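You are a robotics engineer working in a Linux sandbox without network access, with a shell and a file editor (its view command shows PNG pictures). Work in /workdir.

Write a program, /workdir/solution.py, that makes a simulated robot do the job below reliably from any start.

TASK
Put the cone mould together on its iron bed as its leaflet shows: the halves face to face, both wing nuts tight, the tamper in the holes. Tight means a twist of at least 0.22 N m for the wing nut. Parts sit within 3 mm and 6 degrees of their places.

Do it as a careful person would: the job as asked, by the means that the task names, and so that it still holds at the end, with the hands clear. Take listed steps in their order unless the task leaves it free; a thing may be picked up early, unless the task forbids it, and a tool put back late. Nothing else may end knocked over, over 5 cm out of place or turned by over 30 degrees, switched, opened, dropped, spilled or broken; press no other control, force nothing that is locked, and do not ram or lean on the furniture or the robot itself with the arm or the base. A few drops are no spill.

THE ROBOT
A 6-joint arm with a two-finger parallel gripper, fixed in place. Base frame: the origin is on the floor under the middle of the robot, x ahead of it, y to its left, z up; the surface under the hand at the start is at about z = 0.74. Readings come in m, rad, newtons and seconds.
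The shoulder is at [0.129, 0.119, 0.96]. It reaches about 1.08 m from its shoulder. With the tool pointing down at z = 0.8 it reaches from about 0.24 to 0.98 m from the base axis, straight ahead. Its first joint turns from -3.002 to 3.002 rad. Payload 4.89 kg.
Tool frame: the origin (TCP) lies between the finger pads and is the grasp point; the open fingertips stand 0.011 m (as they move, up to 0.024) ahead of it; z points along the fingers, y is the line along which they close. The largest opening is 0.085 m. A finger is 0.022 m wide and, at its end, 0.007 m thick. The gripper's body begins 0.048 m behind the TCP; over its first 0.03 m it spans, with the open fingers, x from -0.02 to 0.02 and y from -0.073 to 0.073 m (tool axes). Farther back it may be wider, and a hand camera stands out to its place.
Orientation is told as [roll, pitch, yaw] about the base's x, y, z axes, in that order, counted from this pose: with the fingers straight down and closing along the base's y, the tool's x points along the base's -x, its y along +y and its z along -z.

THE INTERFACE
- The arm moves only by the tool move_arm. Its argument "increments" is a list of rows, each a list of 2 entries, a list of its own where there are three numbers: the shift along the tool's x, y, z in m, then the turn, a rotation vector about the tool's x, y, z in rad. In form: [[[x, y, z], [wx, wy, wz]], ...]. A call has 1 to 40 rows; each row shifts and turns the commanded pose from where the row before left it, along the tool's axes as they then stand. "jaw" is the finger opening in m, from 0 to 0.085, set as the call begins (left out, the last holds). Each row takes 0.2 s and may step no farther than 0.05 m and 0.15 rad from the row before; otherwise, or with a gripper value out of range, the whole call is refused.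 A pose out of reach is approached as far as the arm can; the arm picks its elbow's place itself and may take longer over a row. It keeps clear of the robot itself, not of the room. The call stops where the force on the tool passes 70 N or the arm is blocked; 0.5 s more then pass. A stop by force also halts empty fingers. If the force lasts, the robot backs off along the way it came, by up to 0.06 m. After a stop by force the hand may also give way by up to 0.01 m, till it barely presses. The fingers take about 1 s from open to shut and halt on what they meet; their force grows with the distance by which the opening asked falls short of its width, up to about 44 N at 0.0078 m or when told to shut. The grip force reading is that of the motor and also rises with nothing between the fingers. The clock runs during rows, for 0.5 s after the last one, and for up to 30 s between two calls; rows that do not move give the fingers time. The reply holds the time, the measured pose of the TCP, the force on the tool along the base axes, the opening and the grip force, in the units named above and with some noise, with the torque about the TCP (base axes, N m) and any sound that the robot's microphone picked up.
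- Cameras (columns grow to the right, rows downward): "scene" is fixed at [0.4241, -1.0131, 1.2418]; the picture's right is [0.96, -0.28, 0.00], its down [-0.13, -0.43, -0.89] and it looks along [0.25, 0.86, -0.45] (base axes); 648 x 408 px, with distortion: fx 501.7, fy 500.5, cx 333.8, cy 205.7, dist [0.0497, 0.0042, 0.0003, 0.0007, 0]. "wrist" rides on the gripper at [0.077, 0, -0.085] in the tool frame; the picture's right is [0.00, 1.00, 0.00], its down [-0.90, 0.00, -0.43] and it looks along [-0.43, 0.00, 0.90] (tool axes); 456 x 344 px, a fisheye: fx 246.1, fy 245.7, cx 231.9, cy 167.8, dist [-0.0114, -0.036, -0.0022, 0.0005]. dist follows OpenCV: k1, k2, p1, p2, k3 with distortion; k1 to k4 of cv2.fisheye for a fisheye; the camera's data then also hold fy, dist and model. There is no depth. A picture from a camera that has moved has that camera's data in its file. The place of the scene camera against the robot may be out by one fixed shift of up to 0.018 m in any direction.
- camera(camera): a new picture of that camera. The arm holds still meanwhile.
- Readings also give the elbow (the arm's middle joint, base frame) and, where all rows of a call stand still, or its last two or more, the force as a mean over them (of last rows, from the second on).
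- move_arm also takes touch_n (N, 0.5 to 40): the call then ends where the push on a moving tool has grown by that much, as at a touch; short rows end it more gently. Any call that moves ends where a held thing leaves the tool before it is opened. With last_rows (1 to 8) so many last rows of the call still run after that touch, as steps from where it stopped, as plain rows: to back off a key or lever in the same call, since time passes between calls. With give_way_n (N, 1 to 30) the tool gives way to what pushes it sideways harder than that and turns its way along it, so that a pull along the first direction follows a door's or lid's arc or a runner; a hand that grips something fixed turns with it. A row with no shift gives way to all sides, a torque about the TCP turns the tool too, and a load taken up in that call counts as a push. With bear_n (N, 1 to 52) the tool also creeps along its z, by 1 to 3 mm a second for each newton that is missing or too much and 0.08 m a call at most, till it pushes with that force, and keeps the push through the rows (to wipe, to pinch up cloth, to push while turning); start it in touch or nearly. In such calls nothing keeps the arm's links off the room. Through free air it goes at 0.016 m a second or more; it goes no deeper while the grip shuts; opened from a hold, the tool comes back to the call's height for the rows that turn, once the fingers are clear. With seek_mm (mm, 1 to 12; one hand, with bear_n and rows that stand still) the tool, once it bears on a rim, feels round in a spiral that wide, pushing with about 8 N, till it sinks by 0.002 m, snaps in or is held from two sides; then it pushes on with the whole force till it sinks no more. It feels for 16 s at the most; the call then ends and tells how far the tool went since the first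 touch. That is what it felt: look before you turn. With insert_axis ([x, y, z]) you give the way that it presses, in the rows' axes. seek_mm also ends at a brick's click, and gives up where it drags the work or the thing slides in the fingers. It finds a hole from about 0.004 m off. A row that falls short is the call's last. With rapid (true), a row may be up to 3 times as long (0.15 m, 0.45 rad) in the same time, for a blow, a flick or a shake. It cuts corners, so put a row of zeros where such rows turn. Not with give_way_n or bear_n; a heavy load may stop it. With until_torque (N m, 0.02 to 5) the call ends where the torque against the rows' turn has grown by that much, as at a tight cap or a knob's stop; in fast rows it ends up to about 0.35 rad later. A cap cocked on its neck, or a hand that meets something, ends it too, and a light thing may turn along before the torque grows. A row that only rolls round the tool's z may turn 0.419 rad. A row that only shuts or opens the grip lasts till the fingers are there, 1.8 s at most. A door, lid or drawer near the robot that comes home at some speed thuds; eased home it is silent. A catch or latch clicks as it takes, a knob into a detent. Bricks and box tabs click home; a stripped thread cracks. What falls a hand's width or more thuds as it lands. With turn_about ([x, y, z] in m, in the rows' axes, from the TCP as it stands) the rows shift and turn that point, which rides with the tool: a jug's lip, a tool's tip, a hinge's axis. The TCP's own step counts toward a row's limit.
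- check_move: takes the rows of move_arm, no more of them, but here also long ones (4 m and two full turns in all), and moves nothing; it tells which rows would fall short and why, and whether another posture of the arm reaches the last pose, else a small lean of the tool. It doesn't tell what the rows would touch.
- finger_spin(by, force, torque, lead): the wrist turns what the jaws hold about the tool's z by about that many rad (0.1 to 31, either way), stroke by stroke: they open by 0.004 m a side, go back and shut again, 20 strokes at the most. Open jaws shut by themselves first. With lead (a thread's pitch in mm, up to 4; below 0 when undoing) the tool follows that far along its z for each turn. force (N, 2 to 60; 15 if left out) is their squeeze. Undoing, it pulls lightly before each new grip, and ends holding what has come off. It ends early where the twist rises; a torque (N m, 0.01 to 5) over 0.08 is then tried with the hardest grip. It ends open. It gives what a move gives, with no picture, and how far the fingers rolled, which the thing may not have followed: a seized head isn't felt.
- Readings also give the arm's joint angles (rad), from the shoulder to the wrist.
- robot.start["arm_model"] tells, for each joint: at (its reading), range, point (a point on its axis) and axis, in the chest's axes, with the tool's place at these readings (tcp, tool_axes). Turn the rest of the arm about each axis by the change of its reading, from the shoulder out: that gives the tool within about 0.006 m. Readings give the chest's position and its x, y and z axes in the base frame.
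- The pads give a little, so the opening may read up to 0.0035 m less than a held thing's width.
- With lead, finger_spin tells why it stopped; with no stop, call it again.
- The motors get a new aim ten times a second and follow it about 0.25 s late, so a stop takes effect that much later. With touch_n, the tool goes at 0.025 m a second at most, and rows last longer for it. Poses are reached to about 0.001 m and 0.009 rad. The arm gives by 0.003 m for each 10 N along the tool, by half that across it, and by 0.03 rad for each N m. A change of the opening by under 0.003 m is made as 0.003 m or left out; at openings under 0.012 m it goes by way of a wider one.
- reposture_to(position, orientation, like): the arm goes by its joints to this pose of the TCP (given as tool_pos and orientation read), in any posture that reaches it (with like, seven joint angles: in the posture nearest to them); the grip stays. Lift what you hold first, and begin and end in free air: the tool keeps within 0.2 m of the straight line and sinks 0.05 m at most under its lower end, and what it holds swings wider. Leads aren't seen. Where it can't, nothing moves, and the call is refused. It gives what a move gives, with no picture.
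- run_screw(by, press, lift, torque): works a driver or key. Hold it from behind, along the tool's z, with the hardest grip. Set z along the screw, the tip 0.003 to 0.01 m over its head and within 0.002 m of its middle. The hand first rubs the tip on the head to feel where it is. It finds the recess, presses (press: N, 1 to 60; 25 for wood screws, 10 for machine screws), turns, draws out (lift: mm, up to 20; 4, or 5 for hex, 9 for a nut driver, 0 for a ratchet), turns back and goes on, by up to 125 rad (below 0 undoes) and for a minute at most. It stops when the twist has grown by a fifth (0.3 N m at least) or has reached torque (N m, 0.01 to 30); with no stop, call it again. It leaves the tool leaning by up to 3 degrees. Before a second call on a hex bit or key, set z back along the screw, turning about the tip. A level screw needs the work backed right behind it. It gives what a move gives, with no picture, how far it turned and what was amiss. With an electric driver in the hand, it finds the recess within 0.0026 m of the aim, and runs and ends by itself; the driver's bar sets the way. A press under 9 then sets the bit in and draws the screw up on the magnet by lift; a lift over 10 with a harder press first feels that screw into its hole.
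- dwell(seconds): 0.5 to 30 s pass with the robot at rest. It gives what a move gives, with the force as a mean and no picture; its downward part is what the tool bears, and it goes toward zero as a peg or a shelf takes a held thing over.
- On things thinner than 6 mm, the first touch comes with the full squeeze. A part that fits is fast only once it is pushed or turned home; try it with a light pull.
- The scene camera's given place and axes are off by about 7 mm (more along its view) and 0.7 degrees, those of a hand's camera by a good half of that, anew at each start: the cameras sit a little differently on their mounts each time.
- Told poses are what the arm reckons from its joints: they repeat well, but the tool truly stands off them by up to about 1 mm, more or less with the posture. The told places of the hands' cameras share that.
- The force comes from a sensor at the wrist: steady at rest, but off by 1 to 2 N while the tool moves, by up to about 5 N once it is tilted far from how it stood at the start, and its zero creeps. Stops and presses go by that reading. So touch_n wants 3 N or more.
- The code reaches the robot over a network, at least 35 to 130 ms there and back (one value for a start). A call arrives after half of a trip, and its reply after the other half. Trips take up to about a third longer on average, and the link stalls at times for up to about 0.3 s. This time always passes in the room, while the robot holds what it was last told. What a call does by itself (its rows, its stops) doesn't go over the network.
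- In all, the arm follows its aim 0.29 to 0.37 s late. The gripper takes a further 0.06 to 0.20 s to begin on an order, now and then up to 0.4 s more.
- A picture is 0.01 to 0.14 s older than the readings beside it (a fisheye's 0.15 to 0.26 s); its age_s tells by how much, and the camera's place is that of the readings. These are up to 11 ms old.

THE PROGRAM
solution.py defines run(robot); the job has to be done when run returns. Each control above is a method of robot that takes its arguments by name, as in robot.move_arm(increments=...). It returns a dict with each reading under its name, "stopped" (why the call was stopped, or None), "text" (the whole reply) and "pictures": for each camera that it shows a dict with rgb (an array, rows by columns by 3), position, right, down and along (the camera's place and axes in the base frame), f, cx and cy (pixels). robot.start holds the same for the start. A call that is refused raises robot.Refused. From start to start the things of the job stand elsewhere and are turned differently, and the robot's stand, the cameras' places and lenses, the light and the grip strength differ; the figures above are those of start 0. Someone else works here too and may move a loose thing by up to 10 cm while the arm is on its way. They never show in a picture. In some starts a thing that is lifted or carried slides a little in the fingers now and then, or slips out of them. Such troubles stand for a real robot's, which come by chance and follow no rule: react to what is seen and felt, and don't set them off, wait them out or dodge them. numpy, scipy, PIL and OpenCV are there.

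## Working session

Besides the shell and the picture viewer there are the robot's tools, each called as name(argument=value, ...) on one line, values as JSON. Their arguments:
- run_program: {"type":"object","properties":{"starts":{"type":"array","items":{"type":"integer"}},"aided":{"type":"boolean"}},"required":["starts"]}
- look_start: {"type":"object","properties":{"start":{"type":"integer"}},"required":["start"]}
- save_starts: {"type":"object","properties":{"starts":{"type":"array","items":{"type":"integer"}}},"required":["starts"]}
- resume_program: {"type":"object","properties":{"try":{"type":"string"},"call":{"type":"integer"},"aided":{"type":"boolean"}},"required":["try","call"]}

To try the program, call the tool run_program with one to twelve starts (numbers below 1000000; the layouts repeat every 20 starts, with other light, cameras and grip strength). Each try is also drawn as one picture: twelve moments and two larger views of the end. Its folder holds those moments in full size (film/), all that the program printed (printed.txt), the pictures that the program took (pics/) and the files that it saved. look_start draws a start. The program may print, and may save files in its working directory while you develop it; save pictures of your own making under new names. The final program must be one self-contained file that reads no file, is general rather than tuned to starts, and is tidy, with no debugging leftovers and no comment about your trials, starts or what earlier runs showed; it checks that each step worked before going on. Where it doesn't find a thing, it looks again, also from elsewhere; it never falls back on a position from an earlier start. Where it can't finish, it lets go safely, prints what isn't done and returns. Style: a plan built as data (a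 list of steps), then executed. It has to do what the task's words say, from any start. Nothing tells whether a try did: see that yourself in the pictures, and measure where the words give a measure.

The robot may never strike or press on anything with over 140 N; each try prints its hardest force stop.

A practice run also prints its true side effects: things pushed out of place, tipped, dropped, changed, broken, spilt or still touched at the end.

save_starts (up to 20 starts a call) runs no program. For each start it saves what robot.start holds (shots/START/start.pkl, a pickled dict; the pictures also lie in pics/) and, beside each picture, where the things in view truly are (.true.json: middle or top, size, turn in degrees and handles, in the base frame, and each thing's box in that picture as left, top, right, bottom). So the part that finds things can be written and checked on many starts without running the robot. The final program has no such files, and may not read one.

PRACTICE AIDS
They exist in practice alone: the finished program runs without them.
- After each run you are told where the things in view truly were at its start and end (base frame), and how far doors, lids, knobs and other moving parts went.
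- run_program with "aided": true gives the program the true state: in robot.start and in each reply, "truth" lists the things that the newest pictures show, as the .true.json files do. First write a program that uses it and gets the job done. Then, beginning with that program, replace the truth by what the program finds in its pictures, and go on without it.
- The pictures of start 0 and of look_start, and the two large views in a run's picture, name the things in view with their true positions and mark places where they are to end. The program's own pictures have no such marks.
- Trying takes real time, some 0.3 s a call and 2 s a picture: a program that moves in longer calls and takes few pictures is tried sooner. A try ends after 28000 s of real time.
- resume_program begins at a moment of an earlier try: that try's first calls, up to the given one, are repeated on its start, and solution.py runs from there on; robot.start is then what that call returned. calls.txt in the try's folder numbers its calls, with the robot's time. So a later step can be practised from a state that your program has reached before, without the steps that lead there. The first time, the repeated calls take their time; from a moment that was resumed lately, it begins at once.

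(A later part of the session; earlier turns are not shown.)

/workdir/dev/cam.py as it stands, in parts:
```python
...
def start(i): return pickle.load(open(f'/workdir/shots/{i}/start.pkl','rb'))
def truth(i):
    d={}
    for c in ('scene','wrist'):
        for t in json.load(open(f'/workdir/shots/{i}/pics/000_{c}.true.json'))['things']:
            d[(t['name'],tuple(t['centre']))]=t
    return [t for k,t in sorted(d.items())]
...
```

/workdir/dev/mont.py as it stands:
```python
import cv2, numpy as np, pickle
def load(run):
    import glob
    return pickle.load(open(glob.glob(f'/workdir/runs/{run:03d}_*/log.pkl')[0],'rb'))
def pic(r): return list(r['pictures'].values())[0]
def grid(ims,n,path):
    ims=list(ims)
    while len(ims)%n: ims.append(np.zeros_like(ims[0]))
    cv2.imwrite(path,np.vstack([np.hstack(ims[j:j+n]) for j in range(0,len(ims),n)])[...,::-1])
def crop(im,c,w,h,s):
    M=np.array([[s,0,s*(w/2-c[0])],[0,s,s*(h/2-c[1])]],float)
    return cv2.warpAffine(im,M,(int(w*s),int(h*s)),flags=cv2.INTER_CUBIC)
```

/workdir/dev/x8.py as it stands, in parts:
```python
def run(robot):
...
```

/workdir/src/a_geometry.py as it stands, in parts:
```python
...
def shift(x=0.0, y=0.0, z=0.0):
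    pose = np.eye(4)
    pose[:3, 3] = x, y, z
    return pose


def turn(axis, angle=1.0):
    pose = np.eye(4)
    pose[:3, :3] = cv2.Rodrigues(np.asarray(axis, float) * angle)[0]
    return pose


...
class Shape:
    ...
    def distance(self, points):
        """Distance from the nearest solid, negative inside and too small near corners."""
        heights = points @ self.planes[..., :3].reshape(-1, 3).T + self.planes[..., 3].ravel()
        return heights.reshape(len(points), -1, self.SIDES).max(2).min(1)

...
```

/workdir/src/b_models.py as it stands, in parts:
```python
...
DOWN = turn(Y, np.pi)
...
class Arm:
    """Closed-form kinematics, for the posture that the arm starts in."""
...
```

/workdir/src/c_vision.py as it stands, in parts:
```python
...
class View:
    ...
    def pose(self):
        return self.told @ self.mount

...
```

```bash
cd /workdir; cat src/c_vision.py src/d_hand.py src/e_space.py
```

```text
# ------------------------------------------------------------------ pictures and model fitting

MOUNT_SLACK = np.array([0.004, 0.004, 0.004, 0.007, 0.007, 0.007])


@dataclass(eq=False)
class Body:
    """A shape at a pose. It is expected at anchor, within slack (shift, then turn, in base axes)."""
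    shape: Shape
    pose: np.ndarray
    slack: np.ndarray = field(default_factory=lambda: np.array([0.02, 0.02, 0.02, 0.5, 0.5, 0.5]))
    anchor: np.ndarray = None

    def __post_init__(self):
        self.anchor = self.pose if self.anchor is None else self.anchor


class View:
    """One picture. A wrist picture has the tool's pose, and a mount that corrects the camera's place."""

    def __init__(self, picture, tool=None, mount=np.eye(4)):
        self.picture, self.tool, self.mount = picture, tool, mount
        if tool is None:
            self.told = np.eye(4)
            self.told[:3] = np.transpose([picture[key] for key in ("right", "down", "along", "position")])
        else:
            self.told = tool @ CAMERA
        self.blockers = []
        self.rgb = cv2.GaussianBlur(picture["rgb"].astype(np.float32), (0, 0), 0.6)
        rows, columns = np.indices(self.rgb.shape[:2])
        self.clear = np.zeros(rows.shape, bool)
        self.clear[3:-3, 3:-3] = True
        if picture["model"] == "fisheye":
            self.clear &= np.hypot(columns - picture["cx"], rows - picture["cy"]) < 0.95 * picture["f"]

    @property
    def pose(self):
        return self.told @ self.mount

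    def lens(self, points):
        x, y, z = np.moveaxis(points, -1, 0)
        k = self.picture["dist"]
        if self.picture["model"] == "fisheye":
            radius = np.hypot(x, y) + 1e-12
            angle = np.arctan2(radius, z)
            scale = angle * np.polyval([k[3], k[2], k[1], k[0], 1], np.minimum(angle, 1.4) ** 2) / radius
            u, v = x * scale, y * scale
        else:
            x, y = x / np.maximum(z, 1e-3), y / np.maximum(z, 1e-3)
            square = x * x + y * y
            scale = np.polyval([k[4], k[1], k[0], 1], np.minimum(square, 2.0))
            u = x * scale + 2 * k[2] * x * y + k[3] * (square + 2 * x * x)
            v = y * scale + k[2] * (square + 2 * y * y) + 2 * k[3] * x * y
        return np.stack([self.picture["cx"] + self.picture["f"] * u, self.picture["cy"] + self.picture["fy"] * v], -1)

    def project(self, points):
        return self.lens(carry(inverse(self.pose), points))

    def at(self, image, pixels):
        """The image's values at the nearest pixels."""
        height, width = image.shape[:2]
        return image[np.clip(np.rint(pixels[..., 1]), 0, height - 1).astype(int),
                     np.clip(np.rint(pixels[..., 0]), 0, width - 1).astype(int)]

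    def sees(self, points, blockers):
        seen = self.at(self.clear, self.project(points))
        for body in [*blockers, *self.blockers]:
            if seen.any():
                back = inverse(body.pose)
                seen[seen] = ~body.shape.hides(carry(back, self.pose[:3, 3]), carry(back, points[seen]))
        return seen


class Trace:
    """The visible edges of a body in one view, and the steps in colour found across each."""

    def __init__(self, body, view, blockers, reach):
        self.body, self.view = body, view
        points, tangents = body.shape.edges(carry(inverse(body.pose), view.pose[:3, 3]))
        seen = view.sees(carry(body.pose, points), [body] + [b for b in blockers if b is not body])
        self.points = points[seen]
        pixels = view.project(carry(body.pose, self.points))
        along = view.project(carry(body.pose, self.points + MM * tangents[seen])) - pixels
        self.size = np.minimum(np.linalg.norm(along, axis=1) * body.shape.spacing / 2.5, 1.0)
        along = unit(along)
        self.normals = along[:, ::-1] * [1, -1]
        offsets = np.arange(-reach - 1.0, reach + 1.1, 0.5)
        self.steps = np.zeros((len(pixels), len(offsets) - 4))
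        self.strength = np.zeros_like(self.steps)
        if not len(pixels):
            return
        across = (pixels[:, None] + offsets[:, None] * self.normals[:, None]).astype(np.float32)
        profile = sum(cv2.remap(view.rgb, across + (slide * along[:, None]).astype(np.float32), None, cv2.INTER_CUBIC)
                      for slide in (-1, 0, 1)) / 3
        slope = np.linalg.norm(profile[:, 2:] - profile[:, :-2], axis=2)
        before, here, after = slope[:, :-2], slope[:, 1:-1], slope[:, 2:]
        peak = (here > before) & (here >= after) & view.at(view.clear, across[:, 2:-2])
        fine = 0.25 * (after - before) / np.maximum(2 * here - before - after, 1e-6)
        self.steps = np.sum(pixels * self.normals, 1)[:, None] + offsets[2:-2] + np.where(peak, fine, 0)
        self.strength = np.where(peak, here ** 2 / (here ** 2 + 8.0 ** 2) * (1 + here / 100), 0)

    def match(self, spread):
        """For each edge point: how far off (px) its likeliest step lies, and how much that counts."""
        pixels = self.view.project(carry(self.body.pose, self.points))
        misses = self.steps - np.sum(pixels * self.normals, 1)[:, None]
        weights = self.strength / (1 + (misses / spread) ** 2) ** 2
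        best = np.arange(len(misses)), weights.argmax(1)
        return misses[best], weights[best] * self.size

    def slopes(self):
        """How each miss changes with a nudge of the body, and with one of the camera on its mount."""
        camera = self.view.pose
        places = carry(self.body.pose, self.points)
        local = carry(inverse(camera), places)
        pixels = self.view.lens(local)
        rate = np.stack([np.sum((self.view.lens(local + 1e-6 * axis) - pixels) * self.normals, 1) / 1e-6
                         for axis in (X, Y, Z)], 1)
        outer = rate @ camera[:3, :3].T
        return (np.c_[outer, np.cross(places - self.body.pose[:3, 3], outer)],
                -np.c_[rate, np.cross(local, rate)])


def refine(sightings, others=(), spreads=(4, 3, 2, 1.5, 1, 1, 0.7, 0.7), mount=None):
    """Moves bodies, and the camera on its mount if that is given, till their edges lie on those in the views.

    sightings maps each body to its views. Gives the share of each body's edges that were found."""
    bodies, found = list(sightings), {}
    size = 6 * len(bodies) + 6
    for spread in spreads:
        stiffness, pull = np.zeros((size, size)), np.zeros(size)
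        stiffness[-6:, -6:] = np.diag(MOUNT_SLACK ** -2.0) * (1e12 if mount is None else 1)
        if mount is not None:
            pull[-6:] = difference(np.eye(4), mount) / MOUNT_SLACK ** 2
        for index, body in enumerate(bodies):
            own = np.arange(6 * index, 6 * index + 6)
            both = np.r_[own, size - 6:size]
            stiffness[own, own] += body.slack ** -2.0
            pull[own] += difference(body.anchor, body.pose) / body.slack ** 2
            hits = total = 0.0
            for view in sightings[body]:
                trace = Trace(body, view, others, max(2.0, 2 * spread))
                if len(trace.points):
                    misses, weights = trace.match(spread)
                    slopes = np.hstack(trace.slopes())
                    stiffness[np.ix_(both, both)] += slopes.T @ (slopes * weights[:, None])
                    pull[both] += slopes.T @ (weights * misses)
                    hits, total = hits + np.minimum(weights, trace.size).sum(), total + trace.size.sum()
            found[body] = hits / (total + 5)
        step = np.linalg.solve(stiffness, pull).reshape(-1, 6)
        for body, nudge in zip(bodies, step):
            body.pose = nudged(body.pose, nudge)
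        if mount is not None:
            mount[:] = mount @ nudged(np.eye(4), step[-1])
    return found


# ------------------------------------------------------------------ moving the hand

class Hand:
    """The arm, the gripper and the wrist camera, driven by poses of the TCP."""

    def __init__(self, robot):
        self.robot, self.arm, self.mount = robot, Arm(robot.start), np.eye(4)
        self.note(robot.start)

    def note(self, reply):
        self.reply, self.opening, self.force = reply, reply["width"], np.array(reply["wrist_force"])
        self.pose = shift(*reply["tool_pos"])
        self.pose[:3, :3] = Rotation.from_euler("xyz", reply["orientation"]).as_matrix() @ DOWN[:3, :3]

    def rows(self, rows, **options):
        """Runs rows of shift and turn in the tool's axes. True if nothing stopped them."""
        rows = [[list(map(float, row[:3])), list(map(float, row[3:]))] for row in rows]
        for first in range(0, len(rows), 40):
            self.note(self.robot.move_arm(increments=rows[first:first + 40], **options))
            if self.reply["stopped"]:
                return False
        return True

    def move(self, *poses, stride=0.04, swing=0.13, still=0, **options):
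        """Goes through the poses in straight lines."""
        rows, at = [], self.pose
        for pose in poses:
            step = difference(pose, at)
            count = int(max(np.linalg.norm(step[:3]) / stride, np.linalg.norm(step[3:]) / swing)) + 1
            for _ in range(count):
                rows.append((step.reshape(2, 3) @ at[:3, :3]).ravel() / count)
                at = nudged(at, step / count)
        return self.rows(rows + [np.zeros(6)] * still, **options)

    def settle(self, pose, back=8 * MM, within=0.3 * MM, tries=4):
        """Comes down to the pose, over again till the joints' friction is made up for."""
        for _ in range(tries):
            self.move(shift(z=back) @ pose, pose, stride=0.008, still=1)
            off, askew = apart(self.pose, pose)
            if off < within and askew < 10 * within:
                break

    def jaws(self, opening, wait=2):
        self.rows([np.zeros(6)] * wait, jaw=float(np.clip(opening, 0, WIDEST)))

    def weigh(self):
        """The mean force on the tool at rest."""
        self.note(self.robot.dwell(seconds=0.5))
        return self.force

    def look(self):
        view = View(self.robot.camera(camera="wrist")["pictures"]["wrist"], self.pose, self.mount)
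        view.opening = self.opening
        view.blockers = [Body(hand_shape(round(self.opening / MM)), self.pose)]
        return view


# ------------------------------------------------------------------ keeping clear

FAR = 0.03


class Space:
    """Points that the hand and its load keep away from, besides the table."""

    def __init__(self, arm, points):
        self.arm, self.points = arm, points

    def gap(self, tool, opening, load=None):
        """The room left round the hand at this pose, up to FAR; below zero if it is out of reach."""
        solved = self.arm.solve(tool)
        if solved is None:
            return -1.0
        hand, local = hand_shape(round(opening / MM)), carry(inverse(tool), self.points)
        near = local[(np.abs(local[:, :2]).max(1) < 0.13) & (local[:, 2] < 0.06)]
        tips, bulk = (carry(tool, np.vstack(corners))[:, 2].min() - TABLE_Z
                      for corners in (hand.corners[:4], hand.corners[4:]))
        gaps = [FAR, tips + 4 * MM, bulk, hand.distance(near).min(initial=FAR), solved[1][:, 2].min() - TABLE_Z - 0.07]
        tall = self.points[self.points[:, 2] > solved[1][:, 2].min() - 0.1]
        gaps.append(np.linalg.norm(tall[:, None] - solved[1], axis=2).min(initial=1) - 0.07)
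        if load is not None:
            gaps.append(self.gap_round(load.shape, tool @ load.pose))
        return min(gaps)

    def gap_round(self, shape, pose):
        corners, local = np.vstack(shape.corners), carry(inverse(pose), self.points)
        near = local[np.all((local > corners.min(0) - FAR) & (local < corners.max(0) + FAR), 1)]
        return shape.distance(near).min(initial=FAR)

    def line(self, start, end):
        """Poses along the straight line, turning the way that the joints can."""
        first, last = self.arm.solve(start, True)[0], self.arm.solve(end, True)[0]
        count = int(max(np.abs(last - first).max() / 0.12, apart(start, end)[0] / 0.03)) + 1
        poses = []
        for share in np.arange(1, count) / count:
            poses.append(self.arm.forward(first + share * (last - first)))
            poses[-1][:3, 3] = start[:3, 3] + share * (end - start)[:3, 3]
        return poses + [end]

    def over(self, pose, height):
        """The pose raised to the height, and drawn in as far as the arm needs."""
        inward = unit((self.arm.points[0] - pose[:3, 3]) * [1, 1, 0])
        for pull in np.arange(0, 0.3, 0.015):
            raised = shift(*pull * inward + Z * max(0.0, height - pose[2, 3])) @ pose
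            if self.arm.solve(raised):
                break
        return raised

    def route(self, start, end, opening, load=None, wanted=0.015):
        """The lowest way from start to end that leaves enough room, or else the roomiest."""
        need = min(wanted, self.gap(end, opening, load) - MM)
        best = -np.inf, None
        for rise in (None, 0.0, 0.03, 0.06, 0.1, 0.15, 0.22):
            stops = [] if rise is None else [self.over(pose, max(start[2, 3], end[2, 3]) + rise) for pose in (start, end)]
            stops = [start, *stops, end]
            poses = [pose for a, b in zip(stops, stops[1:]) if max(apart(a, b)) > 1e-4 for pose in self.line(a, b)]
            spare = min((self.spare(pose, opening, load, need, start, end) for pose in poses), default=0.0)
            if spare >= 0:
                return poses
            best = max(best, (spare, poses), key=lambda option: option[0])
        return best[1] if best[0] > 4 * MM - need else None

    def spare(self, pose, opening, load, need, start, end):
        """Room beyond the need; away from both ends the way also leads over whatever may lie on the table."""
        lowest = carry(pose, np.vstack(hand_shape(round(opening / MM)).corners))[:, 2].min()
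        if load is not None:
            lowest = min(lowest, carry(pose @ load.pose, np.vstack(load.shape.corners))[:, 2].min())
        away = min(np.linalg.norm((pose - other)[:2, 3]) for other in (start, end))
        return min(self.gap(pose, opening, load) - min(need, apart(pose, start)[0] / 4),
                   lowest - TABLE_Z - min(0.06, 0.008 + away))

    def vantage(self, target, distance, azimuth, opening=WIDEST):
        """A pose from which the wrist camera looks at the target, as nearly along the azimuth as can be."""
        options = itertools.product(np.arange(-7, 9) * np.pi / 8, (0, -0.2, 0.2, -0.4, -0.6), (1, 1.2, 1.5, 1.9))
        for swing, lean, longer in sorted(options, key=lambda o: abs(o[0]) + 2 * abs(o[1]) + 2 * o[2]):
            pose = turn(Z, azimuth + swing) @ DOWN @ turn(Y, lean)
            pose[:3, 3] = target - carry(pose @ CAMERA, Z * distance * longer)
            if pose[2, 3] > TABLE_Z + 0.07 and self.gap(pose, opening) > 0.02:
                return pose
        return None
```

```bash
cd /workdir; for f in dev/x8.py dev/x_common.py dev/x_fetch.py dev/lib.py dev/cam.py dev/sheet.py dev/build.sh dev/x1.py dev/x2.py dev/x3.py dev/x4.py dev/x5.py dev/x6.py dev/x7.py; do echo "#### $f"; cat $f; done
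```

```text
#### dev/x8.py
def run(robot):
    h=Hand(robot); out=dict(start=robot.start,views=[],truth=[])
    T=[t for t in robot.start['truth'] if from_truth(t)]; c=np.mean([t['centre'] for t in T],0); c[2]=TABLE_Z
    sp=Space(h.arm,np.zeros((0,3))); az=heading(c-h.arm.points[0]); leaf=None
    def shot(P):
        R=sp.route(h.pose,P,.085); h.move(*R,still=2); say(h,'shot')
        r=robot.camera(camera='wrist'); out['views'].append((r['pictures']['wrist'],h.pose,h.opening)); out['truth'].append(r['truth']); return r['truth']
    for d in (0,.9,-.9):
        for t in shot(sp.vantage(c,.41,az+d)):
            if t['name']=='mould leaflet': leaf=t
    L=shift(*leaf['centre'][:2],.74)@turn(Z,np.radians(leaf['yaw'])); print(leaf)
    S=leaflet_shape(); sp=Space(h.arm,np.vstack([carry(L@shift(x,-.0965),np.vstack([S.skin,S.points])) for x in (0,-.45)]))
    bed=L@shift(.029,-.248)@turn(Z,np.radians(-2)); out['bed']=bed; az=heading(bed[:3,1])
    for d in (-1.57,-.5,.5,1.57): shot(sp.vantage(bed[:3,3]+[0,0,.02],.25,az+d))
    for x,y,d in ((-.22,0,.8),(-.17,-.14,0),(0,-.15,-.6),(.15,-.1,0)): shot(sp.vantage(carry(bed,[x,y,0]),.25,az+d))
    pickle.dump(out,open('survey.pkl','wb'))
#### dev/x_common.py

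import pickle
np.set_printoptions(precision=2,suppress=True,linewidth=170)
SH=dict(bed=bed_shape(),rest=rest_shape(),half=half_shape(),clamp=clamp_shape(),plate=plate_shape(),nut=nut_shape(),tamper=tamper_shape())
FLAT=np.array([.02,.02,.001,.003,.003,.5])
LOG=[]
def from_truth(t):
    T=shift(*t['centre'])@turn(Z,np.radians(t['yaw'])); n=t['name']
    if n=='mould half': return Body(SH['half'],T@shift(0,-.008,-.023),FLAT)
    if n=='end clamp': return Body(SH['clamp'],T@shift(.0155,0,-.017),FLAT)
    if n=='filling plate': return Body(SH['plate'],T@shift(0,0,-.005),FLAT)
    if n=='wing nut': return Body(SH['nut'],T@turn(X,np.pi/2)@shift(z=-.011),FLAT*[1,1,1,20,20,1])
    if n=='pin tamper': return Body(SH['tamper'],T@turn(X,np.pi/2)@shift(z=.008),FLAT*[1,1,1,20,20,1])
def show(T): return f"{T[:3,3]*1000} {np.degrees(Rotation.from_matrix(T[:3,:3]).as_euler('xyz'))}"
def eye(target,dist,yaw,lean=0.0):
    T=turn(Z,yaw)@DOWN@turn(Y,lean)
    T[:3,3]=np.array(target)-carry(T@CAMERA,[0,0,dist]); return T
def say(h,tag): print(tag,'t',h.reply['time'],h.pose[:3,3]*1000,np.array(h.reply['orientation']).round(3).tolist(),'F',h.force,'T',h.reply['wrist_torque'],'w',h.opening,'g',h.reply['grasp_force'],h.reply['stopped'],[l for l in h.reply['text'].split('\n') if not any(l.startswith(k) for k in ('time','tool_pos','orientation','wrist_','width','grasp_f','joint','elbow','chest','stopped in','truth'))])
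def snap(h,tag,scene=False):
    v=View(h.robot.camera(camera='scene')['pictures']['scene']) if scene else h.look()
    LOG.append(dict(tag=tag,picture=v.picture,tool=v.tool,opening=h.opening,mount=h.mount.copy())); pickle.dump(LOG,open('log.pkl','wb')); return v
def goto(h,T,z=0.93):
    up=lambda P:shift(z=max(0,z-P[2,3]))@P
    a,b=h.arm.solve(up(h.pose)),h.arm.solve(up(T))
    if a is None or b is None: return h.move(up(h.pose),up(T),T,still=2)
    n=int(np.abs(b[0]-a[0]).max()/0.12)+1
    return h.move(up(h.pose),*[h.arm.forward(a[0]+(b[0]-a[0])*k/n) for k in range(1,n)],up(T),T,still=2)
def setup(robot):
    h=Hand(robot); W={k:[] for k in SH}
    seen=set()
    for t in robot.start['truth']:
        b=from_truth(t)
        if b and tuple(t['centre']) not in seen:
            seen.add(tuple(t['centre'])); W[[k for k in SH if SH[k] is b.shape][0]].append(b)
    W['bed']=[Body(SH['bed'],shift(.775,-.340,.74)@turn(Z,np.pi/2),FLAT)]
    W['rest']=[Body(SH['rest'],shift(.775,-.16,.74),FLAT)]
    return h,W
def in_hand(v):
    u=View(v.picture,np.eye(4),v.mount); u.blockers=[Body(v.blockers[0].shape,np.eye(4))]; return u
def calibrate(h,W):
    bed=W['bed'][0]; views=[]; allb=sum(W.values(),[])
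    for yaw,lean in ((0,0),(1.5,0),(-1.5,0),(0.7,-0.3)):
        goto(h,eye(bed.pose[:3,3]+[0,0,.02],0.25,yaw,lean),0.9); views.append(snap(h,'cal'))
    pads=Body(pads_shape(h.opening),np.eye(4),np.full(6,1e-5))
    pv=[View(v.picture,np.eye(4),h.mount) for v in views]
    print(refine({bed:views},allb,(8,6,4,3,2)).values())
    print(refine({bed:views,pads:pv},allb,(3,2,2,1.5,1,1,.7,.7),h.mount).values())
    print('mount',difference(h.mount,np.eye(4))*1000,'bed',show(bed.pose))
def regard(h,W,b,yaw,dist=0.17):
    allb=sum(W.values(),[]); c=carry(b.pose,b.shape.skin.mean(0))
    goto(h,eye(c,dist,yaw),0.88); v=snap(h,'regard'); old=b.pose
    print('regard',list(refine({b:[v]},allb,(8,6,4,3,2,1.5,1,1,.7)).values()),show(b.pose),difference(b.pose,old)*1000)
def grip(contact,closing,lean=0.0,depth=0.02,width=0.02):
    # tool pose in the part's frame: tips `depth` beyond the contact, down the part's z
    return shift(*contact)@turn(Z,closing)@DOWN@turn(Y,lean)@shift(z=depth-tip_depth(width))
def best(h,cands):
    ok=[(abs(h.arm.solve(T)[0][5]),i) for i,T in enumerate(cands) if h.arm.solve(T) is not None]
    return min(ok)[1]
#### dev/x_fetch.py
def fetch(h,W,b,gs,goal,opening,lift=.05):
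    cost=[max(abs(h.arm.solve(T@g)[0][5]) if h.arm.solve(T@g) else 9 for T in (b.pose,goal)) for g in gs]; g=gs[int(np.argmin(cost))]
    T=b.pose@g; regard(h,W,b,heading(-T[:3,0])); T=b.pose@g
    h.move(shift(z=.05)@T,jaw=opening); h.move(T,stride=.015,still=1); print(h.weigh())
    h.jaws(0,1); say(h,'shut'); held=inverse(h.pose)@b.pose
    h.move(shift(z=.03)@h.pose,stride=.01); print('weight',h.weigh())
    goto(h,shift(z=lift)@goal@inverse(held),0.92); v=snap(h,'hover')
    hb=Body(b.shape,held,np.array([.003,.0005,.003,.01,.05,.01])); print(refine({hb:[in_hand(v)]}).values(),difference(hb.pose,held)*1000)
    bed=W['bed'][0]; b.pose=h.pose@hb.pose; old=bed.pose; bed.anchor=old; print(refine({bed:[v]},sum(W.values(),[]),(2,1.5,1,1,.7)).values(),difference(bed.pose,old)*1000)
    return hb.pose
def cloud(W,skip): return np.vstack([carry(b.pose,np.vstack([b.shape.skin,b.shape.points])) for b in sum(W.values(),[]) if b is not skip])
def room(h,T,opening,C):
    if h.arm.solve(T) is None: return -1
    S=hand_shape(round(opening/MM)); P=carry(inverse(T),C); P=P[(np.abs(P[:,:2]).max(1)<.12)&(P[:,2]<.05)]
    low=min(carry(T,c)[:,2].min() for i,c in enumerate(S.corners) if i not in (0,1,3,4))-.74
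    return min(low,S.distance(P).min() if len(P) else 1)
def tipgrip(contact,tilt,flip,c,d,width):
    # closing along the part's x; tool comes from direction z tilted by `tilt` toward +y
    T=shift(*contact)@turn(X,-tilt)@turn(Z,np.pi/2)@DOWN@shift(c,0,d-tip_depth(width))
    return T@turn(Z,np.pi*flip)
#### dev/lib.py
import sys,glob,os; sys.path.insert(0,'/workdir/dev')
os.environ['OPENBLAS_NUM_THREADS']='1'
from mont import *
import cam
exec(''.join(open(f).read() for f in sorted(glob.glob('/workdir/src/[a-z]_*.py'))))
np.set_printoptions(precision=3,suppress=True,linewidth=170)
def show(T): return f"{(T[:3,3]*1000).round(1)} {np.degrees(Rotation.from_matrix(T[:3,:3]).as_euler('xyz')).round(1)}"
def label(im,t): im=np.ascontiguousarray(im); cv2.putText(im,str(t),(4,16),0,.55,(255,255,0),1,cv2.LINE_AA); return im
#### dev/cam.py
import numpy as np, cv2, json, pickle
def proj(p, X):
    X=np.asarray(X,float).reshape(-1,3)-np.array(p['position'])
    x=X@np.array(p['right']); y=X@np.array(p['down']); z=X@np.array(p['along'])
    d=p['dist']
    if p['model']=='fisheye':
        r=np.hypot(x,y)+1e-12; t=np.arctan2(r,z); t2=t*t
        td=t*(1+t2*(d[0]+t2*(d[1]+t2*(d[2]+t2*d[3]))))
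        return np.c_[p['cx']+p['f']*td*x/r, p['cy']+p['fy']*td*y/r]
    x=x/z;y=y/z;r2=x*x+y*y;k=1+r2*(d[0]+r2*(d[1]+r2*d[4]))
    return np.c_[p['cx']+p['f']*(x*k+2*d[2]*x*y+d[3]*(r2+2*x*x)), p['cy']+p['fy']*(y*k+d[2]*(r2+2*y*y)+2*d[3]*x*y)]
def start(i): return pickle.load(open(f'/workdir/shots/{i}/start.pkl','rb'))
def truth(i):
    d={}
    for c in ('scene','wrist'):
        for t in json.load(open(f'/workdir/shots/{i}/pics/000_{c}.true.json'))['things']:
            d[(t['name'],tuple(t['centre']))]=t
    return [t for k,t in sorted(d.items())]
PARTS=('mould half','end clamp','filling plate','pin tamper','wing nut')
#### dev/sheet.py
import sys; sys.path.insert(0,'/workdir/dev')
from mont import *
# sheet.py run [tags or indices] ; crops around the fingers
run=int(sys.argv[1]); L=load(run); sel=sys.argv[2].split(',') if len(sys.argv)>2 else None
w,h,s,n=[float(x) for x in sys.argv[3].split(',')] if len(sys.argv)>3 else (300,230,1.6,3)
ims=[]
for i,e in enumerate(L):
    if sel and sel!=['all'] and not (e['tag'] in sel or str(i) in sel): continue
    p=e['picture']; c=(232,225) if p['model']=='fisheye' else (float(sys.argv[4]),float(sys.argv[5])) if len(sys.argv)>4 else (410,260)
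    im=crop(p['rgb'],c,w,h,s) if p['model']=='fisheye' else crop(p['rgb'],c,w/1.5,h/1.5,s*1.5)
    im=cv2.resize(im,(int(w*s),int(h*s)))
    cv2.putText(im,f"{i} {e['tag']}",(4,16),0,.55,(255,255,0),1,cv2.LINE_AA); ims.append(im)
grid(ims,int(n),'/workdir/v/a.png'); print(len(ims),[(i,e['tag']) for i,e in enumerate(L)])
#### dev/build.sh
#!/bin/bash
cd /workdir; cat src/[a-e]_*.py "$@" > solution.py
#### dev/x1.py
def run(robot):
    h,W=setup(robot); calibrate(h,W); bed=W['bed'][0]; allb=sum(W.values(),[])
    for k,half in enumerate(W['half']):
        goal=bed.pose@turn(Z,np.pi*k)@(shift(0,0.0,.014) if k==0 else shift(0,.019,.020))
        gs=[grip((0,.008,.046),a,0,.022,.016) for a in (0,np.pi)]
        cost=[max(abs(h.arm.solve(T@g)[0][5]) if h.arm.solve(T@g) else 9 for T in (half.pose,goal)) for g in gs]; g=gs[int(np.argmin(cost))]
        T=half.pose@g; regard(h,W,half,heading(-T[:3,0])); T=half.pose@g
        h.move(shift(z=.05)@T,jaw=.04); h.move(T,stride=.015,still=1); say(h,'at'); print(h.weigh())
        h.jaws(0,1); say(h,'shut'); held=inverse(h.pose)@half.pose; snap(h,'shut')
        h.move(shift(z=.03)@h.pose,stride=.01); print('weight',h.weigh())
        goto(h,shift(z=.05)@goal@inverse(held),0.9); v=snap(h,'hover')
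        hb=Body(half.shape,held,np.array([.003,.0005,.003,.01,.05,.01])); print(refine({hb:[in_hand(v)]}).values(),difference(hb.pose,held)*1000)
        half.pose=h.pose@hb.pose; old=bed.pose; bed.anchor=old; print(refine({bed:[v]},allb,(2,1.5,1,1,.7)).values(),difference(bed.pose,old)*1000)
        goal=bed.pose@turn(Z,np.pi*k)@(shift(0,-0.001,.014) if k==0 else shift(0,.019,.020)); T=goal@inverse(hb.pose)
        h.settle(shift(z=.009)@T); say(h,'settled'); print(difference(h.pose,T)*1000); snap(h,'settled')
        h.move(shift(z=-.012)@h.pose,stride=.002,touch_n=5); say(h,'touch'); print(difference(h.pose,T)*1000,h.weigh())
        h.jaws(.021,3); say(h,'open'); h.move(shift(z=.06)@h.pose,stride=.015,still=2); half.pose=goal; half.anchor=goal; v=snap(h,'placed'); snap(h,'placed',1)
        print(refine({half:[v]},allb).values(),show(inverse(bed.pose)@half.pose))
    T=bed.pose@grip((0,0,.024),0 if h.pose[:3,1]@bed.pose[:3,1]>0 else np.pi,0,0,.032)
    h.move(shift(z=.06)@T,jaw=.08,still=3); h.settle(T)
    for w in (.066,.056,.046,.038,0):
        h.jaws(w,2); say(h,'squeeze'); snap(h,'squeeze')
    h.jaws(.042,3); say(h,'open'); h.jaws(0,2); say(h,'again'); h.jaws(.042,3)
    h.move(shift(z=.07)@h.pose,stride=.015,still=2,jaw=.085); v=snap(h,'both'); snap(h,'both',1)
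    for k,half in enumerate(W['half']): half.pose=half.anchor=bed.pose@turn(Z,np.pi*k)@shift(z=.014)
    print(refine({b:[v] for b in W['half']+[bed]},allb).values())
    for half in W['half']: print(show(inverse(bed.pose)@half.pose))
    pickle.dump((h.mount,{k:[b.pose for b in v] for k,v in W.items()}),open('state.pkl','wb'))
#### dev/x2.py
def fetch(h,W,b,gs,goal,opening,lift=.05):
    cost=[max(abs(h.arm.solve(T@g)[0][5]) if h.arm.solve(T@g) else 9 for T in (b.pose,goal)) for g in gs]; g=gs[int(np.argmin(cost))]
    T=b.pose@g; regard(h,W,b,heading(-T[:3,0])); T=b.pose@g
    h.move(shift(z=.05)@T,jaw=opening); h.move(T,stride=.015,still=1); print(h.weigh())
    h.jaws(0,1); say(h,'shut'); held=inverse(h.pose)@b.pose
    h.move(shift(z=.03)@h.pose,stride=.01); print('weight',h.weigh())
    goto(h,shift(z=lift)@goal@inverse(held),0.92); v=snap(h,'hover')
    hb=Body(b.shape,held,np.array([.003,.0005,.003,.01,.05,.01])); print(refine({hb:[in_hand(v)]}).values(),difference(hb.pose,held)*1000)
    bed=W['bed'][0]; b.pose=h.pose@hb.pose; old=bed.pose; bed.anchor=old; print(refine({bed:[v]},sum(W.values(),[]),(2,1.5,1,1,.7)).values(),difference(bed.pose,old)*1000)
    return hb.pose
def run(robot):
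    h,W=restore(robot); bed=W['bed'][0]; allb=sum(W.values(),[])
    for k,b in enumerate(W['clamp']):
        rel=turn(Z,np.pi*k)@shift(.088,0,.020)
        held=fetch(h,W,b,[grip((-.010,0,.034),a,0,.02,.048) for a in (0,np.pi)],bed.pose@rel,.07,.075)
        T=bed.pose@rel@inverse(held)
        h.settle(shift(z=.066)@T); say(h,'settled'); print(difference(h.pose,T)*1000); snap(h,'settled')
        for z in (.055,.044,.034,.010,-.002):
            ok=h.move(shift(z=z-(h.pose[2,3]-T[2,3]))@h.pose,stride=.003,touch_n=6); say(h,'down'); print(difference(h.pose,T)*1000,h.weigh()); snap(h,'down')
            if not ok: break
        h.jaws(.056,3); say(h,'open'); h.move(shift(z=.07)@h.pose,stride=.015,still=2); b.pose=b.anchor=bed.pose@rel; v=snap(h,'placed'); snap(h,'placed',1)
        print(refine({b:[v]},allb).values(),show(inverse(bed.pose)@b.pose))
    store(h,W)
#### dev/x3.py
def run(robot):
    h,W=restore(robot); bed=W['bed'][0]; allb=sum(W.values(),[])
    b=W['plate'][0]; rel=shift(0,0,.060)
    held=fetch(h,W,b,[grip((0,0,.010),a,0,.0085,.042) for a in (0,np.pi)],bed.pose@rel,.06,.04)
    T=bed.pose@rel@inverse(held)
    h.settle(shift(z=.026)@T); say(h,'settled'); print(difference(h.pose,T)*1000); snap(h,'settled')
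    for z in (.015,-.003):
        ok=h.move(shift(z=z-(h.pose[2,3]-T[2,3]))@h.pose,stride=.003,touch_n=6); say(h,'down'); print(difference(h.pose,T)*1000,h.weigh()); snap(h,'down')
        if not ok: break
    h.jaws(.056,3); h.move(shift(z=.07)@h.pose,stride=.015,still=2); b.pose=b.anchor=bed.pose@rel; v=snap(h,'placed')
    print(refine({b:[v]},allb).values(),show(inverse(bed.pose)@b.pose))
    for k,b in enumerate(W['nut']):
        C=cloud(W,b); opts=[]
        if b.pose[2,1]<0: b.pose=b.anchor=b.pose@HALF_TURN
        spot=[(.64,-.42),(.62,-.30)][k]; off=np.radians([0,22][k])
        for tilt in np.radians([40,45,50,55]):
            for flip in (0,1):
                g=tipgrip((0,0,.0178),tilt,flip,0,0,.039)
                down=np.sign((b.pose@g)[2,0]); g=g@shift(.005*down,0,.0045)
                for yaw in np.arange(12)*np.pi/6:
                    goal=shift(*spot,.74+.0083*np.sin(off))@turn(Z,yaw)@turn(X,off)
                    r=min(room(h,b.pose@g,.05,C),room(h,goal@g,.05,C))
                    if r>0: opts.append((min(r,.012)-.002*abs(h.arm.solve(goal@g)[0][5]-h.arm.solve(b.pose@g)[0][5]),r,tilt,flip,yaw,g,goal))
        _,r,tilt,flip,yaw,g,goal=max(opts,key=lambda o:o[0]); print('plan',len(opts),r,np.degrees(tilt),flip,yaw)
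        T=b.pose@g; regard(h,W,b,heading(np.cross(T[:3,1],Z)),.14); T=b.pose@g
        goto(h,shift(z=.04)@T,.88); h.jaws(.05,3); v=snap(h,'lean'); old=b.pose; b.anchor=old
        print(refine({b:[v]},allb).values(),difference(b.pose,old)*1000); T=b.pose@g
        h.settle(T,.015); say(h,'at'); snap(h,'at'); h.jaws(0,1); say(h,'shut'); held=inverse(h.pose)@b.pose; snap(h,'shut'); snap(h,'shut',1)
        h.move(shift(z=.03)@h.pose,stride=.01)
        goto(h,shift(z=.03)@goal@g,.86); v=snap(h,'hover')
        hb=Body(b.shape,held,np.array([.003,.0005,.003,.05,.2,.05])); print(refine({hb:[in_hand(v)]}).values(),difference(hb.pose,held)*1000)
        T=goal@inverse(hb.pose); h.move(shift(z=.005)@T,stride=.01); h.move(shift(z=-.002)@T,stride=.002,touch_n=3); say(h,'touch');  print(difference(h.pose,T)*1000)
        snap(h,'touch',1); h.jaws(.05,3); snap(h,'open'); h.move(shift(z=.04)@h.pose,stride=.01,still=2)
        b.pose=b.anchor=shift(*spot,.74)@turn(Z,yaw); regard(h,W,b,heading(np.cross(h.pose[:3,1],Z)),.14)
    store(h,W)
#### dev/x4.py
def roll(h,angle,step=.3,lead=0.0,**k):
    n=int(abs(angle)/step)+1
    return h.rows([[0,0,lead*angle/n/2/np.pi,0,0,angle/n]]*n,**k)
def run(robot):
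    h,W=restore(robot); bed=W['bed'][0]; allb=sum(W.values(),[])
    W['plate'][0].pose=bed.pose@shift(0,0,.060); b=W['nut'][0]; b.pose=b.anchor=shift(.639,-.420,.7397)@turn(Z,np.radians(89)); b.slack=FLAT
    gs=[tipgrip((0,0,.0178),0,f,0,.011,.039) for f in (0,1)]
    g=min(gs,key=lambda g:abs(h.arm.solve(b.pose@g)[0][5])); T=b.pose@g
    goto(h,shift(z=.03)@T,.85); v=snap(h,'over'); print(refine({b:[v]},allb).values(),show(b.pose)); T=b.pose@g
    h.settle(T,.015); h.jaws(0,1); say(h,'shut'); held=inverse(h.pose)@b.pose
    goals=[bed.pose@shift(-.088,0,.0835)@turn(Z,a) for a in np.arange(24)*np.pi/12]
    goal=min(goals,key=lambda G:abs(h.arm.solve(G@g)[0][5]+2.4) if h.arm.solve(G@g) else 9)
    goto(h,shift(z=.012)@goal@g,.9); v=snap(h,'hover')
    hb=Body(b.shape,held,np.array([.003,.0005,.003,.05,.05,.05])); print(refine({hb:[in_hand(v)]}).values(),difference(hb.pose,held)*1000)
    b.pose=h.pose@hb.pose; old=bed.pose; bed.anchor=old; print(refine({bed:[v]},allb,(2,1.5,1,1,.7)).values(),difference(bed.pose,old)*1000)
    goal=bed.pose@inverse(old)@goal; T=goal@inverse(hb.pose)
    h.settle(shift(z=.003)@T); say(h,'settled'); snap(h,'settled'); print(h.weigh())
    h.move(shift(z=-.012)@h.pose,stride=.002,touch_n=4); say(h,'touch'); print(difference(h.pose,T)*1000,h.weigh()); snap(h,'touch'); snap(h,'touch',1)
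    for i in range(5):
        roll(h,1.0,.2,bear_n=4); say(h,'roll'); print(difference(h.pose,T)[:3]*1000,h.reply['joint angles'][-1])
    snap(h,'rolled')
    h.rows([[0,0,-.001,0,0,0]]*4,touch_n=5); say(h,'pull'); print(difference(h.pose,T)[:3]*1000,h.weigh()); snap(h,'pull')
    store(h,W)
#### dev/x5.py
def roll(h,angle,step=.3,lead=0.0,**k):
    n=int(abs(angle)/step)+1
    return h.rows([[0,0,lead*angle/n/2/np.pi,0,0,angle/n]]*n,**k)
def upright(h,p):
    return shift(*p)@turn(Z,heading(-h.pose[:3,0]))@DOWN
def run(robot):
    h,W=restore(robot); stud=np.array([.7752,-.4281]); z=.8476
    h.jaws(.05,1); h.move(upright(h,[*stud,z]))
    for i in range(22):
        roll(h,-np.pi,.4); h.move(upright(h,[*stud,z]),still=1); h.jaws(0,1); say(h,'shut'); yaw=heading(h.pose[:3,0])
        ok=roll(h,np.pi,.25,.00125,until_torque=.25); say(h,'turned'); z-=.000625
        if i%4==0: snap(h,'turned')
        if not ok:
            h.weigh(); say(h,'rest')
            for tq in (.3,.3,.45,.6,.8):
                roll(h,.6,.03,until_torque=tq); say(h,'tq %s'%tq); h.weigh(); say(h,'  rest')
                h.jaws(.05,1); say(h,'  open'); snap(h,'tight'); h.jaws(0,1); say(h,'  shut')
            break
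        h.jaws(.05,1)
    h.jaws(.05,1); h.move(shift(z=.06)@h.pose,still=2); snap(h,'end'); snap(h,'end',1)
#### dev/x6.py
def roll(h,angle,step=.3,lead=0.0,**k):
    n=int(abs(angle)/step)+1
    return h.rows([[0,0,lead*angle/n/2/np.pi,0,0,angle/n]]*n,**k)
def upright(h,p):
    return shift(*p)@turn(Z,heading(-h.pose[:3,0]))@DOWN
def run(robot):
    h,W=restore(robot); stud=np.array([.7752,-.4281]); z=.8405; total=0
    for i in range(6):
        h.jaws(.05,1); roll(h,-np.pi,.4); h.move(upright(h,[*stud,z]),still=1); h.jaws(0,1); say(h,'shut'); z-=.000625
        for k in range(10):
            roll(h,np.pi/10,.08,.00125); total+=np.pi/10; moving=h.reply['wrist_torque'][2]; h.weigh(); print('%.2f'%total,moving,h.reply['wrist_torque'],h.force,h.opening,h.reply['orientation'][2],h.reply['text'].split('\n')[-1] if 'hear' in h.reply['text'] or 'sound' in h.reply['text'] else '')
            if abs(moving)>.7: break
        snap(h,'s%d'%i,1)
        if abs(moving)>.7: break
    h.jaws(.05,1); snap(h,'open'); h.move(shift(z=.06)@h.pose,still=2); snap(h,'end'); snap(h,'end',1)
#### dev/x7.py
def pingrip(theta,flip):
    # tool at theta from +y toward +z in the tamper's frame
    y0=-.0075; z0=-.0105-(.0086-y0)*np.tan(theta)
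    mid=np.array([0,y0+.011*np.sin(theta),z0-.011*np.cos(theta)])
    return tipgrip(mid,np.pi/2-theta,flip,0,0,.0275)
def run(robot):
    h,W=restore(robot); bed=W['bed'][0]; allb=sum(W.values(),[]); W['plate'][0].pose=bed.pose@shift(0,0,.060)
    rest=W['rest'][0]; b=W['tamper'][0]
    regard(h,W,rest,0.2,.2); regard(h,W,rest,1.4,.2)
    if b.pose[2,1]<0: b.pose=b.anchor=b.pose@HALF_TURN
    C=cloud(W,b); opts=[]; tau=np.radians(35)
    for theta in np.radians([20]):
        for flip in (0,1):
            g=pingrip(theta,flip)
            for k in (0,1):
                goal=rest.pose@turn(Z,np.pi*k)@shift(0,-.009,.0425)@turn(X,tau)@shift(0,.009,0)
                r=room(h,b.pose@g,.036,C),room(h,goal@g,.036,C); print(flip,k,r)
                opts.append((min(r),g,goal))
    r,g,goal=max(opts,key=lambda o:o[0])
    T=b.pose@g; regard(h,W,b,heading(np.cross(T[:3,1],Z)),.15); T=b.pose@g
    goto(h,T@shift(z=-.04),.88); h.jaws(.036,3); v=snap(h,'lean')
    h.move(T@shift(z=-.02),T,stride=.008,still=2); say(h,'at'); snap(h,'at'); h.jaws(0,1); say(h,'shut'); held=inverse(h.pose)@b.pose; snap(h,'shut')
    h.move(shift(z=.03)@h.pose,stride=.01); print(h.weigh())
    goto(h,shift(z=.05)@goal@g,.88); v=snap(h,'hover')
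    hb=Body(b.shape,held,np.array([.003,.0005,.003,.02,.1,.02])); print(refine({hb:[in_hand(v)]}).values(),difference(hb.pose,held)*1000)
    T=goal@inverse(hb.pose); h.move(shift(z=.006)@T,stride=.01); h.move(shift(z=-.003)@T,stride=.002,touch_n=3); say(h,'touch');  print(difference(h.pose,T)*1000)
    snap(h,'touch'); snap(h,'touch',1); h.jaws(.036,4); say(h,'open'); snap(h,'open'); snap(h,'open',1); h.move(h.pose@shift(z=-.05),stride=.01,still=2); say(h,'out'); snap(h,'out')
    b.pose=b.anchor=goal@shift(0,-.009,0)@turn(X,-tau)@shift(0,.009,0); b.slack=FLAT
    print(show(b.pose))
    goal=bed.pose@shift(0,0,.070)
    held=fetch(h,W,b,[grip((0,0,.018),a,0,.013,.018) for a in (0,np.pi)],goal,.04,.05)
    T=goal@inverse(held); h.settle(shift(z=.04)@T); h.move(shift(z=.012)@T,stride=.008,touch_n=5); say(h,'down');  h.move(shift(z=-.003)@T,stride=.003,touch_n=4); say(h,'down'); print(difference(h.pose,T)*1000)
    h.jaws(.04,2); h.move(shift(z=.07)@h.pose,stride=.015,still=2); b.pose=b.anchor=goal; v=snap(h,'placed'); snap(h,'placed',1)
    print(refine({b:[v]},allb).values(),show(inverse(bed.pose)@b.pose))
```

View /workdir/start0/pics/000_scene.png

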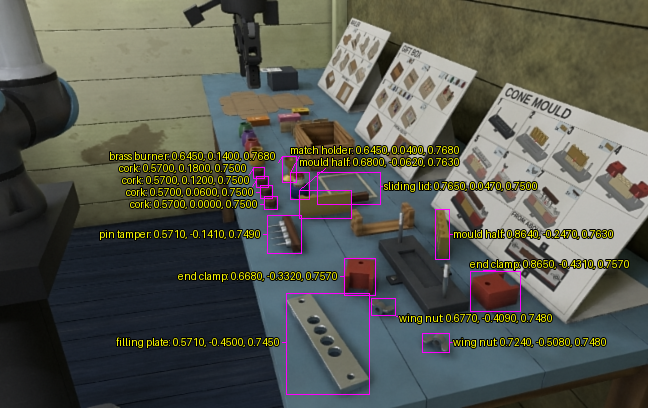

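```bash
cd /workdir; export OPENBLAS_NUM_THREADS=1
sed -i 's/heights.reshape(len(points), -1, self.SIDES)/heights.reshape(len(points), len(self.planes), self.SIDES)/' src/a_geometry.py
cat > dev/fake.py <<'EOF'
from lib import *
class Fake:
    def __init__(s,i):
        s.start=cam.start(i); s.start['truth']=cam.truth(i); s.arm=Arm(s.start); s.t=0; s.w=.085
        s.pose=shift(*s.start['tool_pos']); s.pose[:3,:3]=Rotation.from_euler('xyz',s.start['orientation']).as_matrix()@DOWN[:3,:3]
    def rep(s):
        r=dict(s.start); r.update(tool_pos=list(s.pose[:3,3]),orientation=list(Rotation.from_matrix(s.pose[:3,:3]@DOWN[:3,:3].T).as_euler('xyz')),time=s.t,width=s.w,stopped=None,text=''); return r
    def move_arm(s,increments,jaw=None,**k):
        for a,b in increments:
            assert np.linalg.norm(a)<=.05 and np.linalg.norm(b)<=.42
            s.pose=s.pose@shift(*a)@turn(b); s.t+=.2
        if jaw is not None: s.w=jaw
        return s.rep()
    def camera(s,camera): return dict(pictures=s.start['pictures'],truth=s.start['truth'])
EOF
cat > dev/t3.py <<'EOF'
from fake import *
import time,os
os.chdir('/tmp')
exec(open('/workdir/dev/x_common.py').read()+open('/workdir/dev/x8.py').read())
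def say(h,t): pass
for i in range(20):
    r=Fake(i); t=time.time()
    try: run(r); print(i,'ok',r.t,time.time()-t)
    except Exception as e:
        import traceback; print(i,traceback.format_exc()[-400:])
EOF
cd dev; python t3.py 2>&1 | grep -v "'name'"
```

```text
0 Traceback (most recent call last):
  File "/workdir/dev/t3.py", line 8, in <module>
    try: run(r); print(i,'ok',r.t,time.time()-t)
         ~~~^^^
  File "<string>", line 69, in run
TypeError: 'NoneType' object is not subscriptable

1 Traceback (most recent call last):
  File "/workdir/dev/t3.py", line 8, in <module>
    try: run(r); print(i,'ok',r.t,time.time()-t)
         ~~~^^^
  File "<string>", line 69, in run
TypeError: 'NoneType' object is not subscriptable

2 Traceback (most recent call last):
  File "/workdir/dev/t3.py", line 8, in <module>
    try: run(r); print(i,'ok',r.t,time.time()-t)
         ~~~^^^
  File "<string>", line 69, in run
TypeError: 'NoneType' object is not subscriptable

3 Traceback (most recent call last):
  File "/workdir/dev/t3.py", line 8, in <module>
    try: run(r); print(i,'ok',r.t,time.time()-t)
         ~~~^^^
  File "<string>", line 69, in run
TypeError: 'NoneType' object is not subscriptable

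4 Traceback (most recent call last):
  File "/workdir/dev/t3.py", line 8, in <module>
    try: run(r); print(i,'ok',r.t,time.time()-t)
         ~~~^^^
  File "<string>", line 69, in run
TypeError: 'NoneType' object is not subscriptable

5 Traceback (most recent call last):
  File "/workdir/dev/t3.py", line 8, in <module>
    try: run(r); print(i,'ok',r.t,time.time()-t)
         ~~~^^^
  File "<string>", line 69, in run
TypeError: 'NoneType' object is not subscriptable

6 Traceback (most recent call last):
  File "/workdir/dev/t3.py", line 8, in <module>
    try: run(r); print(i,'ok',r.t,time.time()-t)
         ~~~^^^
  File "<string>", line 69, in run
TypeError: 'NoneType' object is not subscriptable

7 Traceback (most recent call last):
  File "/workdir/dev/t3.py", line 8, in <module>
    try: run(r); print(i,'ok',r.t,time.time()-t)
         ~~~^^^
  File "<string>", line 69, in run
TypeError: 'NoneType' object is not subscriptable

8 Traceback (most recent call last):
  File "/workdir/dev/t3.py", line 8, in <module>
    try: run(r); print(i,'ok',r.t,time.time()-t)
         ~~~^^^
  File "<string>", line 69, in run
TypeError: 'NoneType' object is not subscriptable

9 Traceback (most recent call last):
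  File "/workdir/dev/t3.py", line 8, in <module>
    try: run(r); print(i,'ok',r.t,time.time()-t)
         ~~~^^^
  File "<string>", line 69, in run
TypeError: 'NoneType' object is not subscriptable

10 Traceback (most recent call last):
  File "/workdir/dev/t3.py", line 8, in <module>
    try: run(r); print(i,'ok',r.t,time.time()-t)
         ~~~^^^
  File "<string>", line 69, in run
TypeError: 'NoneType' object is not subscriptable

11 Traceback (most recent call last):
  File "/workdir/dev/t3.py", line 8, in <module>
    try: run(r); print(i,'ok',r.t,time.time()-t)
         ~~~^^^
  File "<string>", line 69, in run
TypeError: 'NoneType' object is not subscriptable

12 Traceback (most recent call last):
  File "/workdir/dev/t3.py", line 8, in <module>
    try: run(r); print(i,'ok',r.t,time.time()-t)
         ~~~^^^
  File "<string>", line 69, in run
TypeError: 'NoneType' object is not subscriptable

13 Traceback (most recent call last):
  File "/workdir/dev/t3.py", line 8, in <module>
    try: run(r); print(i,'ok',r.t,time.time()-t)
         ~~~^^^
  File "<string>", line 69, in run
TypeError: 'NoneType' object is not subscriptable

14 Traceback (most recent call last):
  File "/workdir/dev/t3.py", line 8, in <module>
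    try: run(r); print(i,'ok',r.t,time.time()-t)
         ~~~^^^
  File "<string>", line 69, in run
TypeError: 'NoneType' object is not subscriptable

15 ok 25.79999999999994 0.0816047191619873
16 Traceback (most recent call last):
  File "/workdir/dev/t3.py", line 8, in <module>
    try: run(r); print(i,'ok',r.t,time.time()-t)
         ~~~^^^
  File "<string>", line 69, in run
TypeError: 'NoneType' object is not subscriptable

17 Traceback (most recent call last):
  File "/workdir/dev/t3.py", line 8, in <module>
    try: run(r); print(i,'ok',r.t,time.time()-t)
         ~~~^^^
  File "<string>", line 69, in run
TypeError: 'NoneType' object is not subscriptable

18 Traceback (most recent call last):
  File "/workdir/dev/t3.py", line 8, in <module>
    try: run(r); print(i,'ok',r.t,time.time()-t)
         ~~~^^^
  File "<string>", line 69, in run
TypeError: 'NoneType' object is not subscriptable

19 Traceback (most recent call last):
  File "/workdir/dev/t3.py", line 8, in <module>
    try: run(r); print(i,'ok',r.t,time.time()-t)
         ~~~^^^
  File "<string>", line 69, in run
TypeError: 'NoneType' object is not subscriptable
```

```bash
cd /workdir/dev; export OPENBLAS_NUM_THREADS=1; python -c "
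from lib import *
for i in (0,1,15): print(i,[ (t['name'],t['centre'],t['yaw']) for t in cam.truth(i) if 'leaf' in t['name']])
print(cam.truth(0)[0])
"; grep -o '"name": "[^"]*"' ../shots/0/pics/000_scene.true.json | sort | uniq -c; ls ../runs ../runs/*13*; ls ../runs/002* ../runs/002*/pics | head -50
```

```text
0 []
1 []
15 [('mould leaflet', [0.231, 0.99, 0.873], 2.0)]
{'name': 'brass burner', 'centre': [0.645, 0.14, 0.768], 'size': [0.043, 0.043, 0.056], 'yaw': -90.0, 'tilt': 0, 'foot_top_z': [0.74, 0.796], 'box': [352, 157, 380, 186]}
      1 "name": "brass burner"
      4 "name": "cork"
      2 "name": "end clamp"
      1 "name": "filling plate"
      1 "name": "match holder"
      2 "name": "mould half"
      1 "name": "pin tamper"
      1 "name": "sliding lid"
      2 "name": "wing nut"
../runs:
002_start0
003_start0
004_start0
005_start0
006_start0
007_start0
008_start0
009_start0
010_start0
011_start0
012_start0
013_start0
013_start1
013_start2
013_start3
013_start4
013_start5
013_start6
013_start7
013_start8
013_start9

../runs/013_start0:
film
film.png
pics
printed.txt
solution.py

../runs/013_start1:
film
film.png
pics
printed.txt
solution.py

../runs/013_start2:
film
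film.png
pics
printed.txt
solution.py

../runs/013_start3:
film
film.png
pics
printed.txt
solution.py

../runs/013_start4:
film
film.png
pics
printed.txt
solution.py

../runs/013_start5:
film
film.png
pics
printed.txt
solution.py

../runs/013_start6:
film
film.png
pics
printed.txt
solution.py

../runs/013_start7:
film
film.png
pics
printed.txt
solution.py

../runs/013_start8:
film
film.png
pics
printed.txt
solution.py

../runs/013_start9:
film
film.png
pics
printed.txt
solution.py
../runs/002_start0:
calls.txt
film
film.png
pics
printed.txt
solution.py

../runs/002_start0/pics:
000_scene.json
000_scene.png
000_wrist.json
000_wrist.png
002_wrist.json
002_wrist.png
003_scene.json
003_scene.png
```

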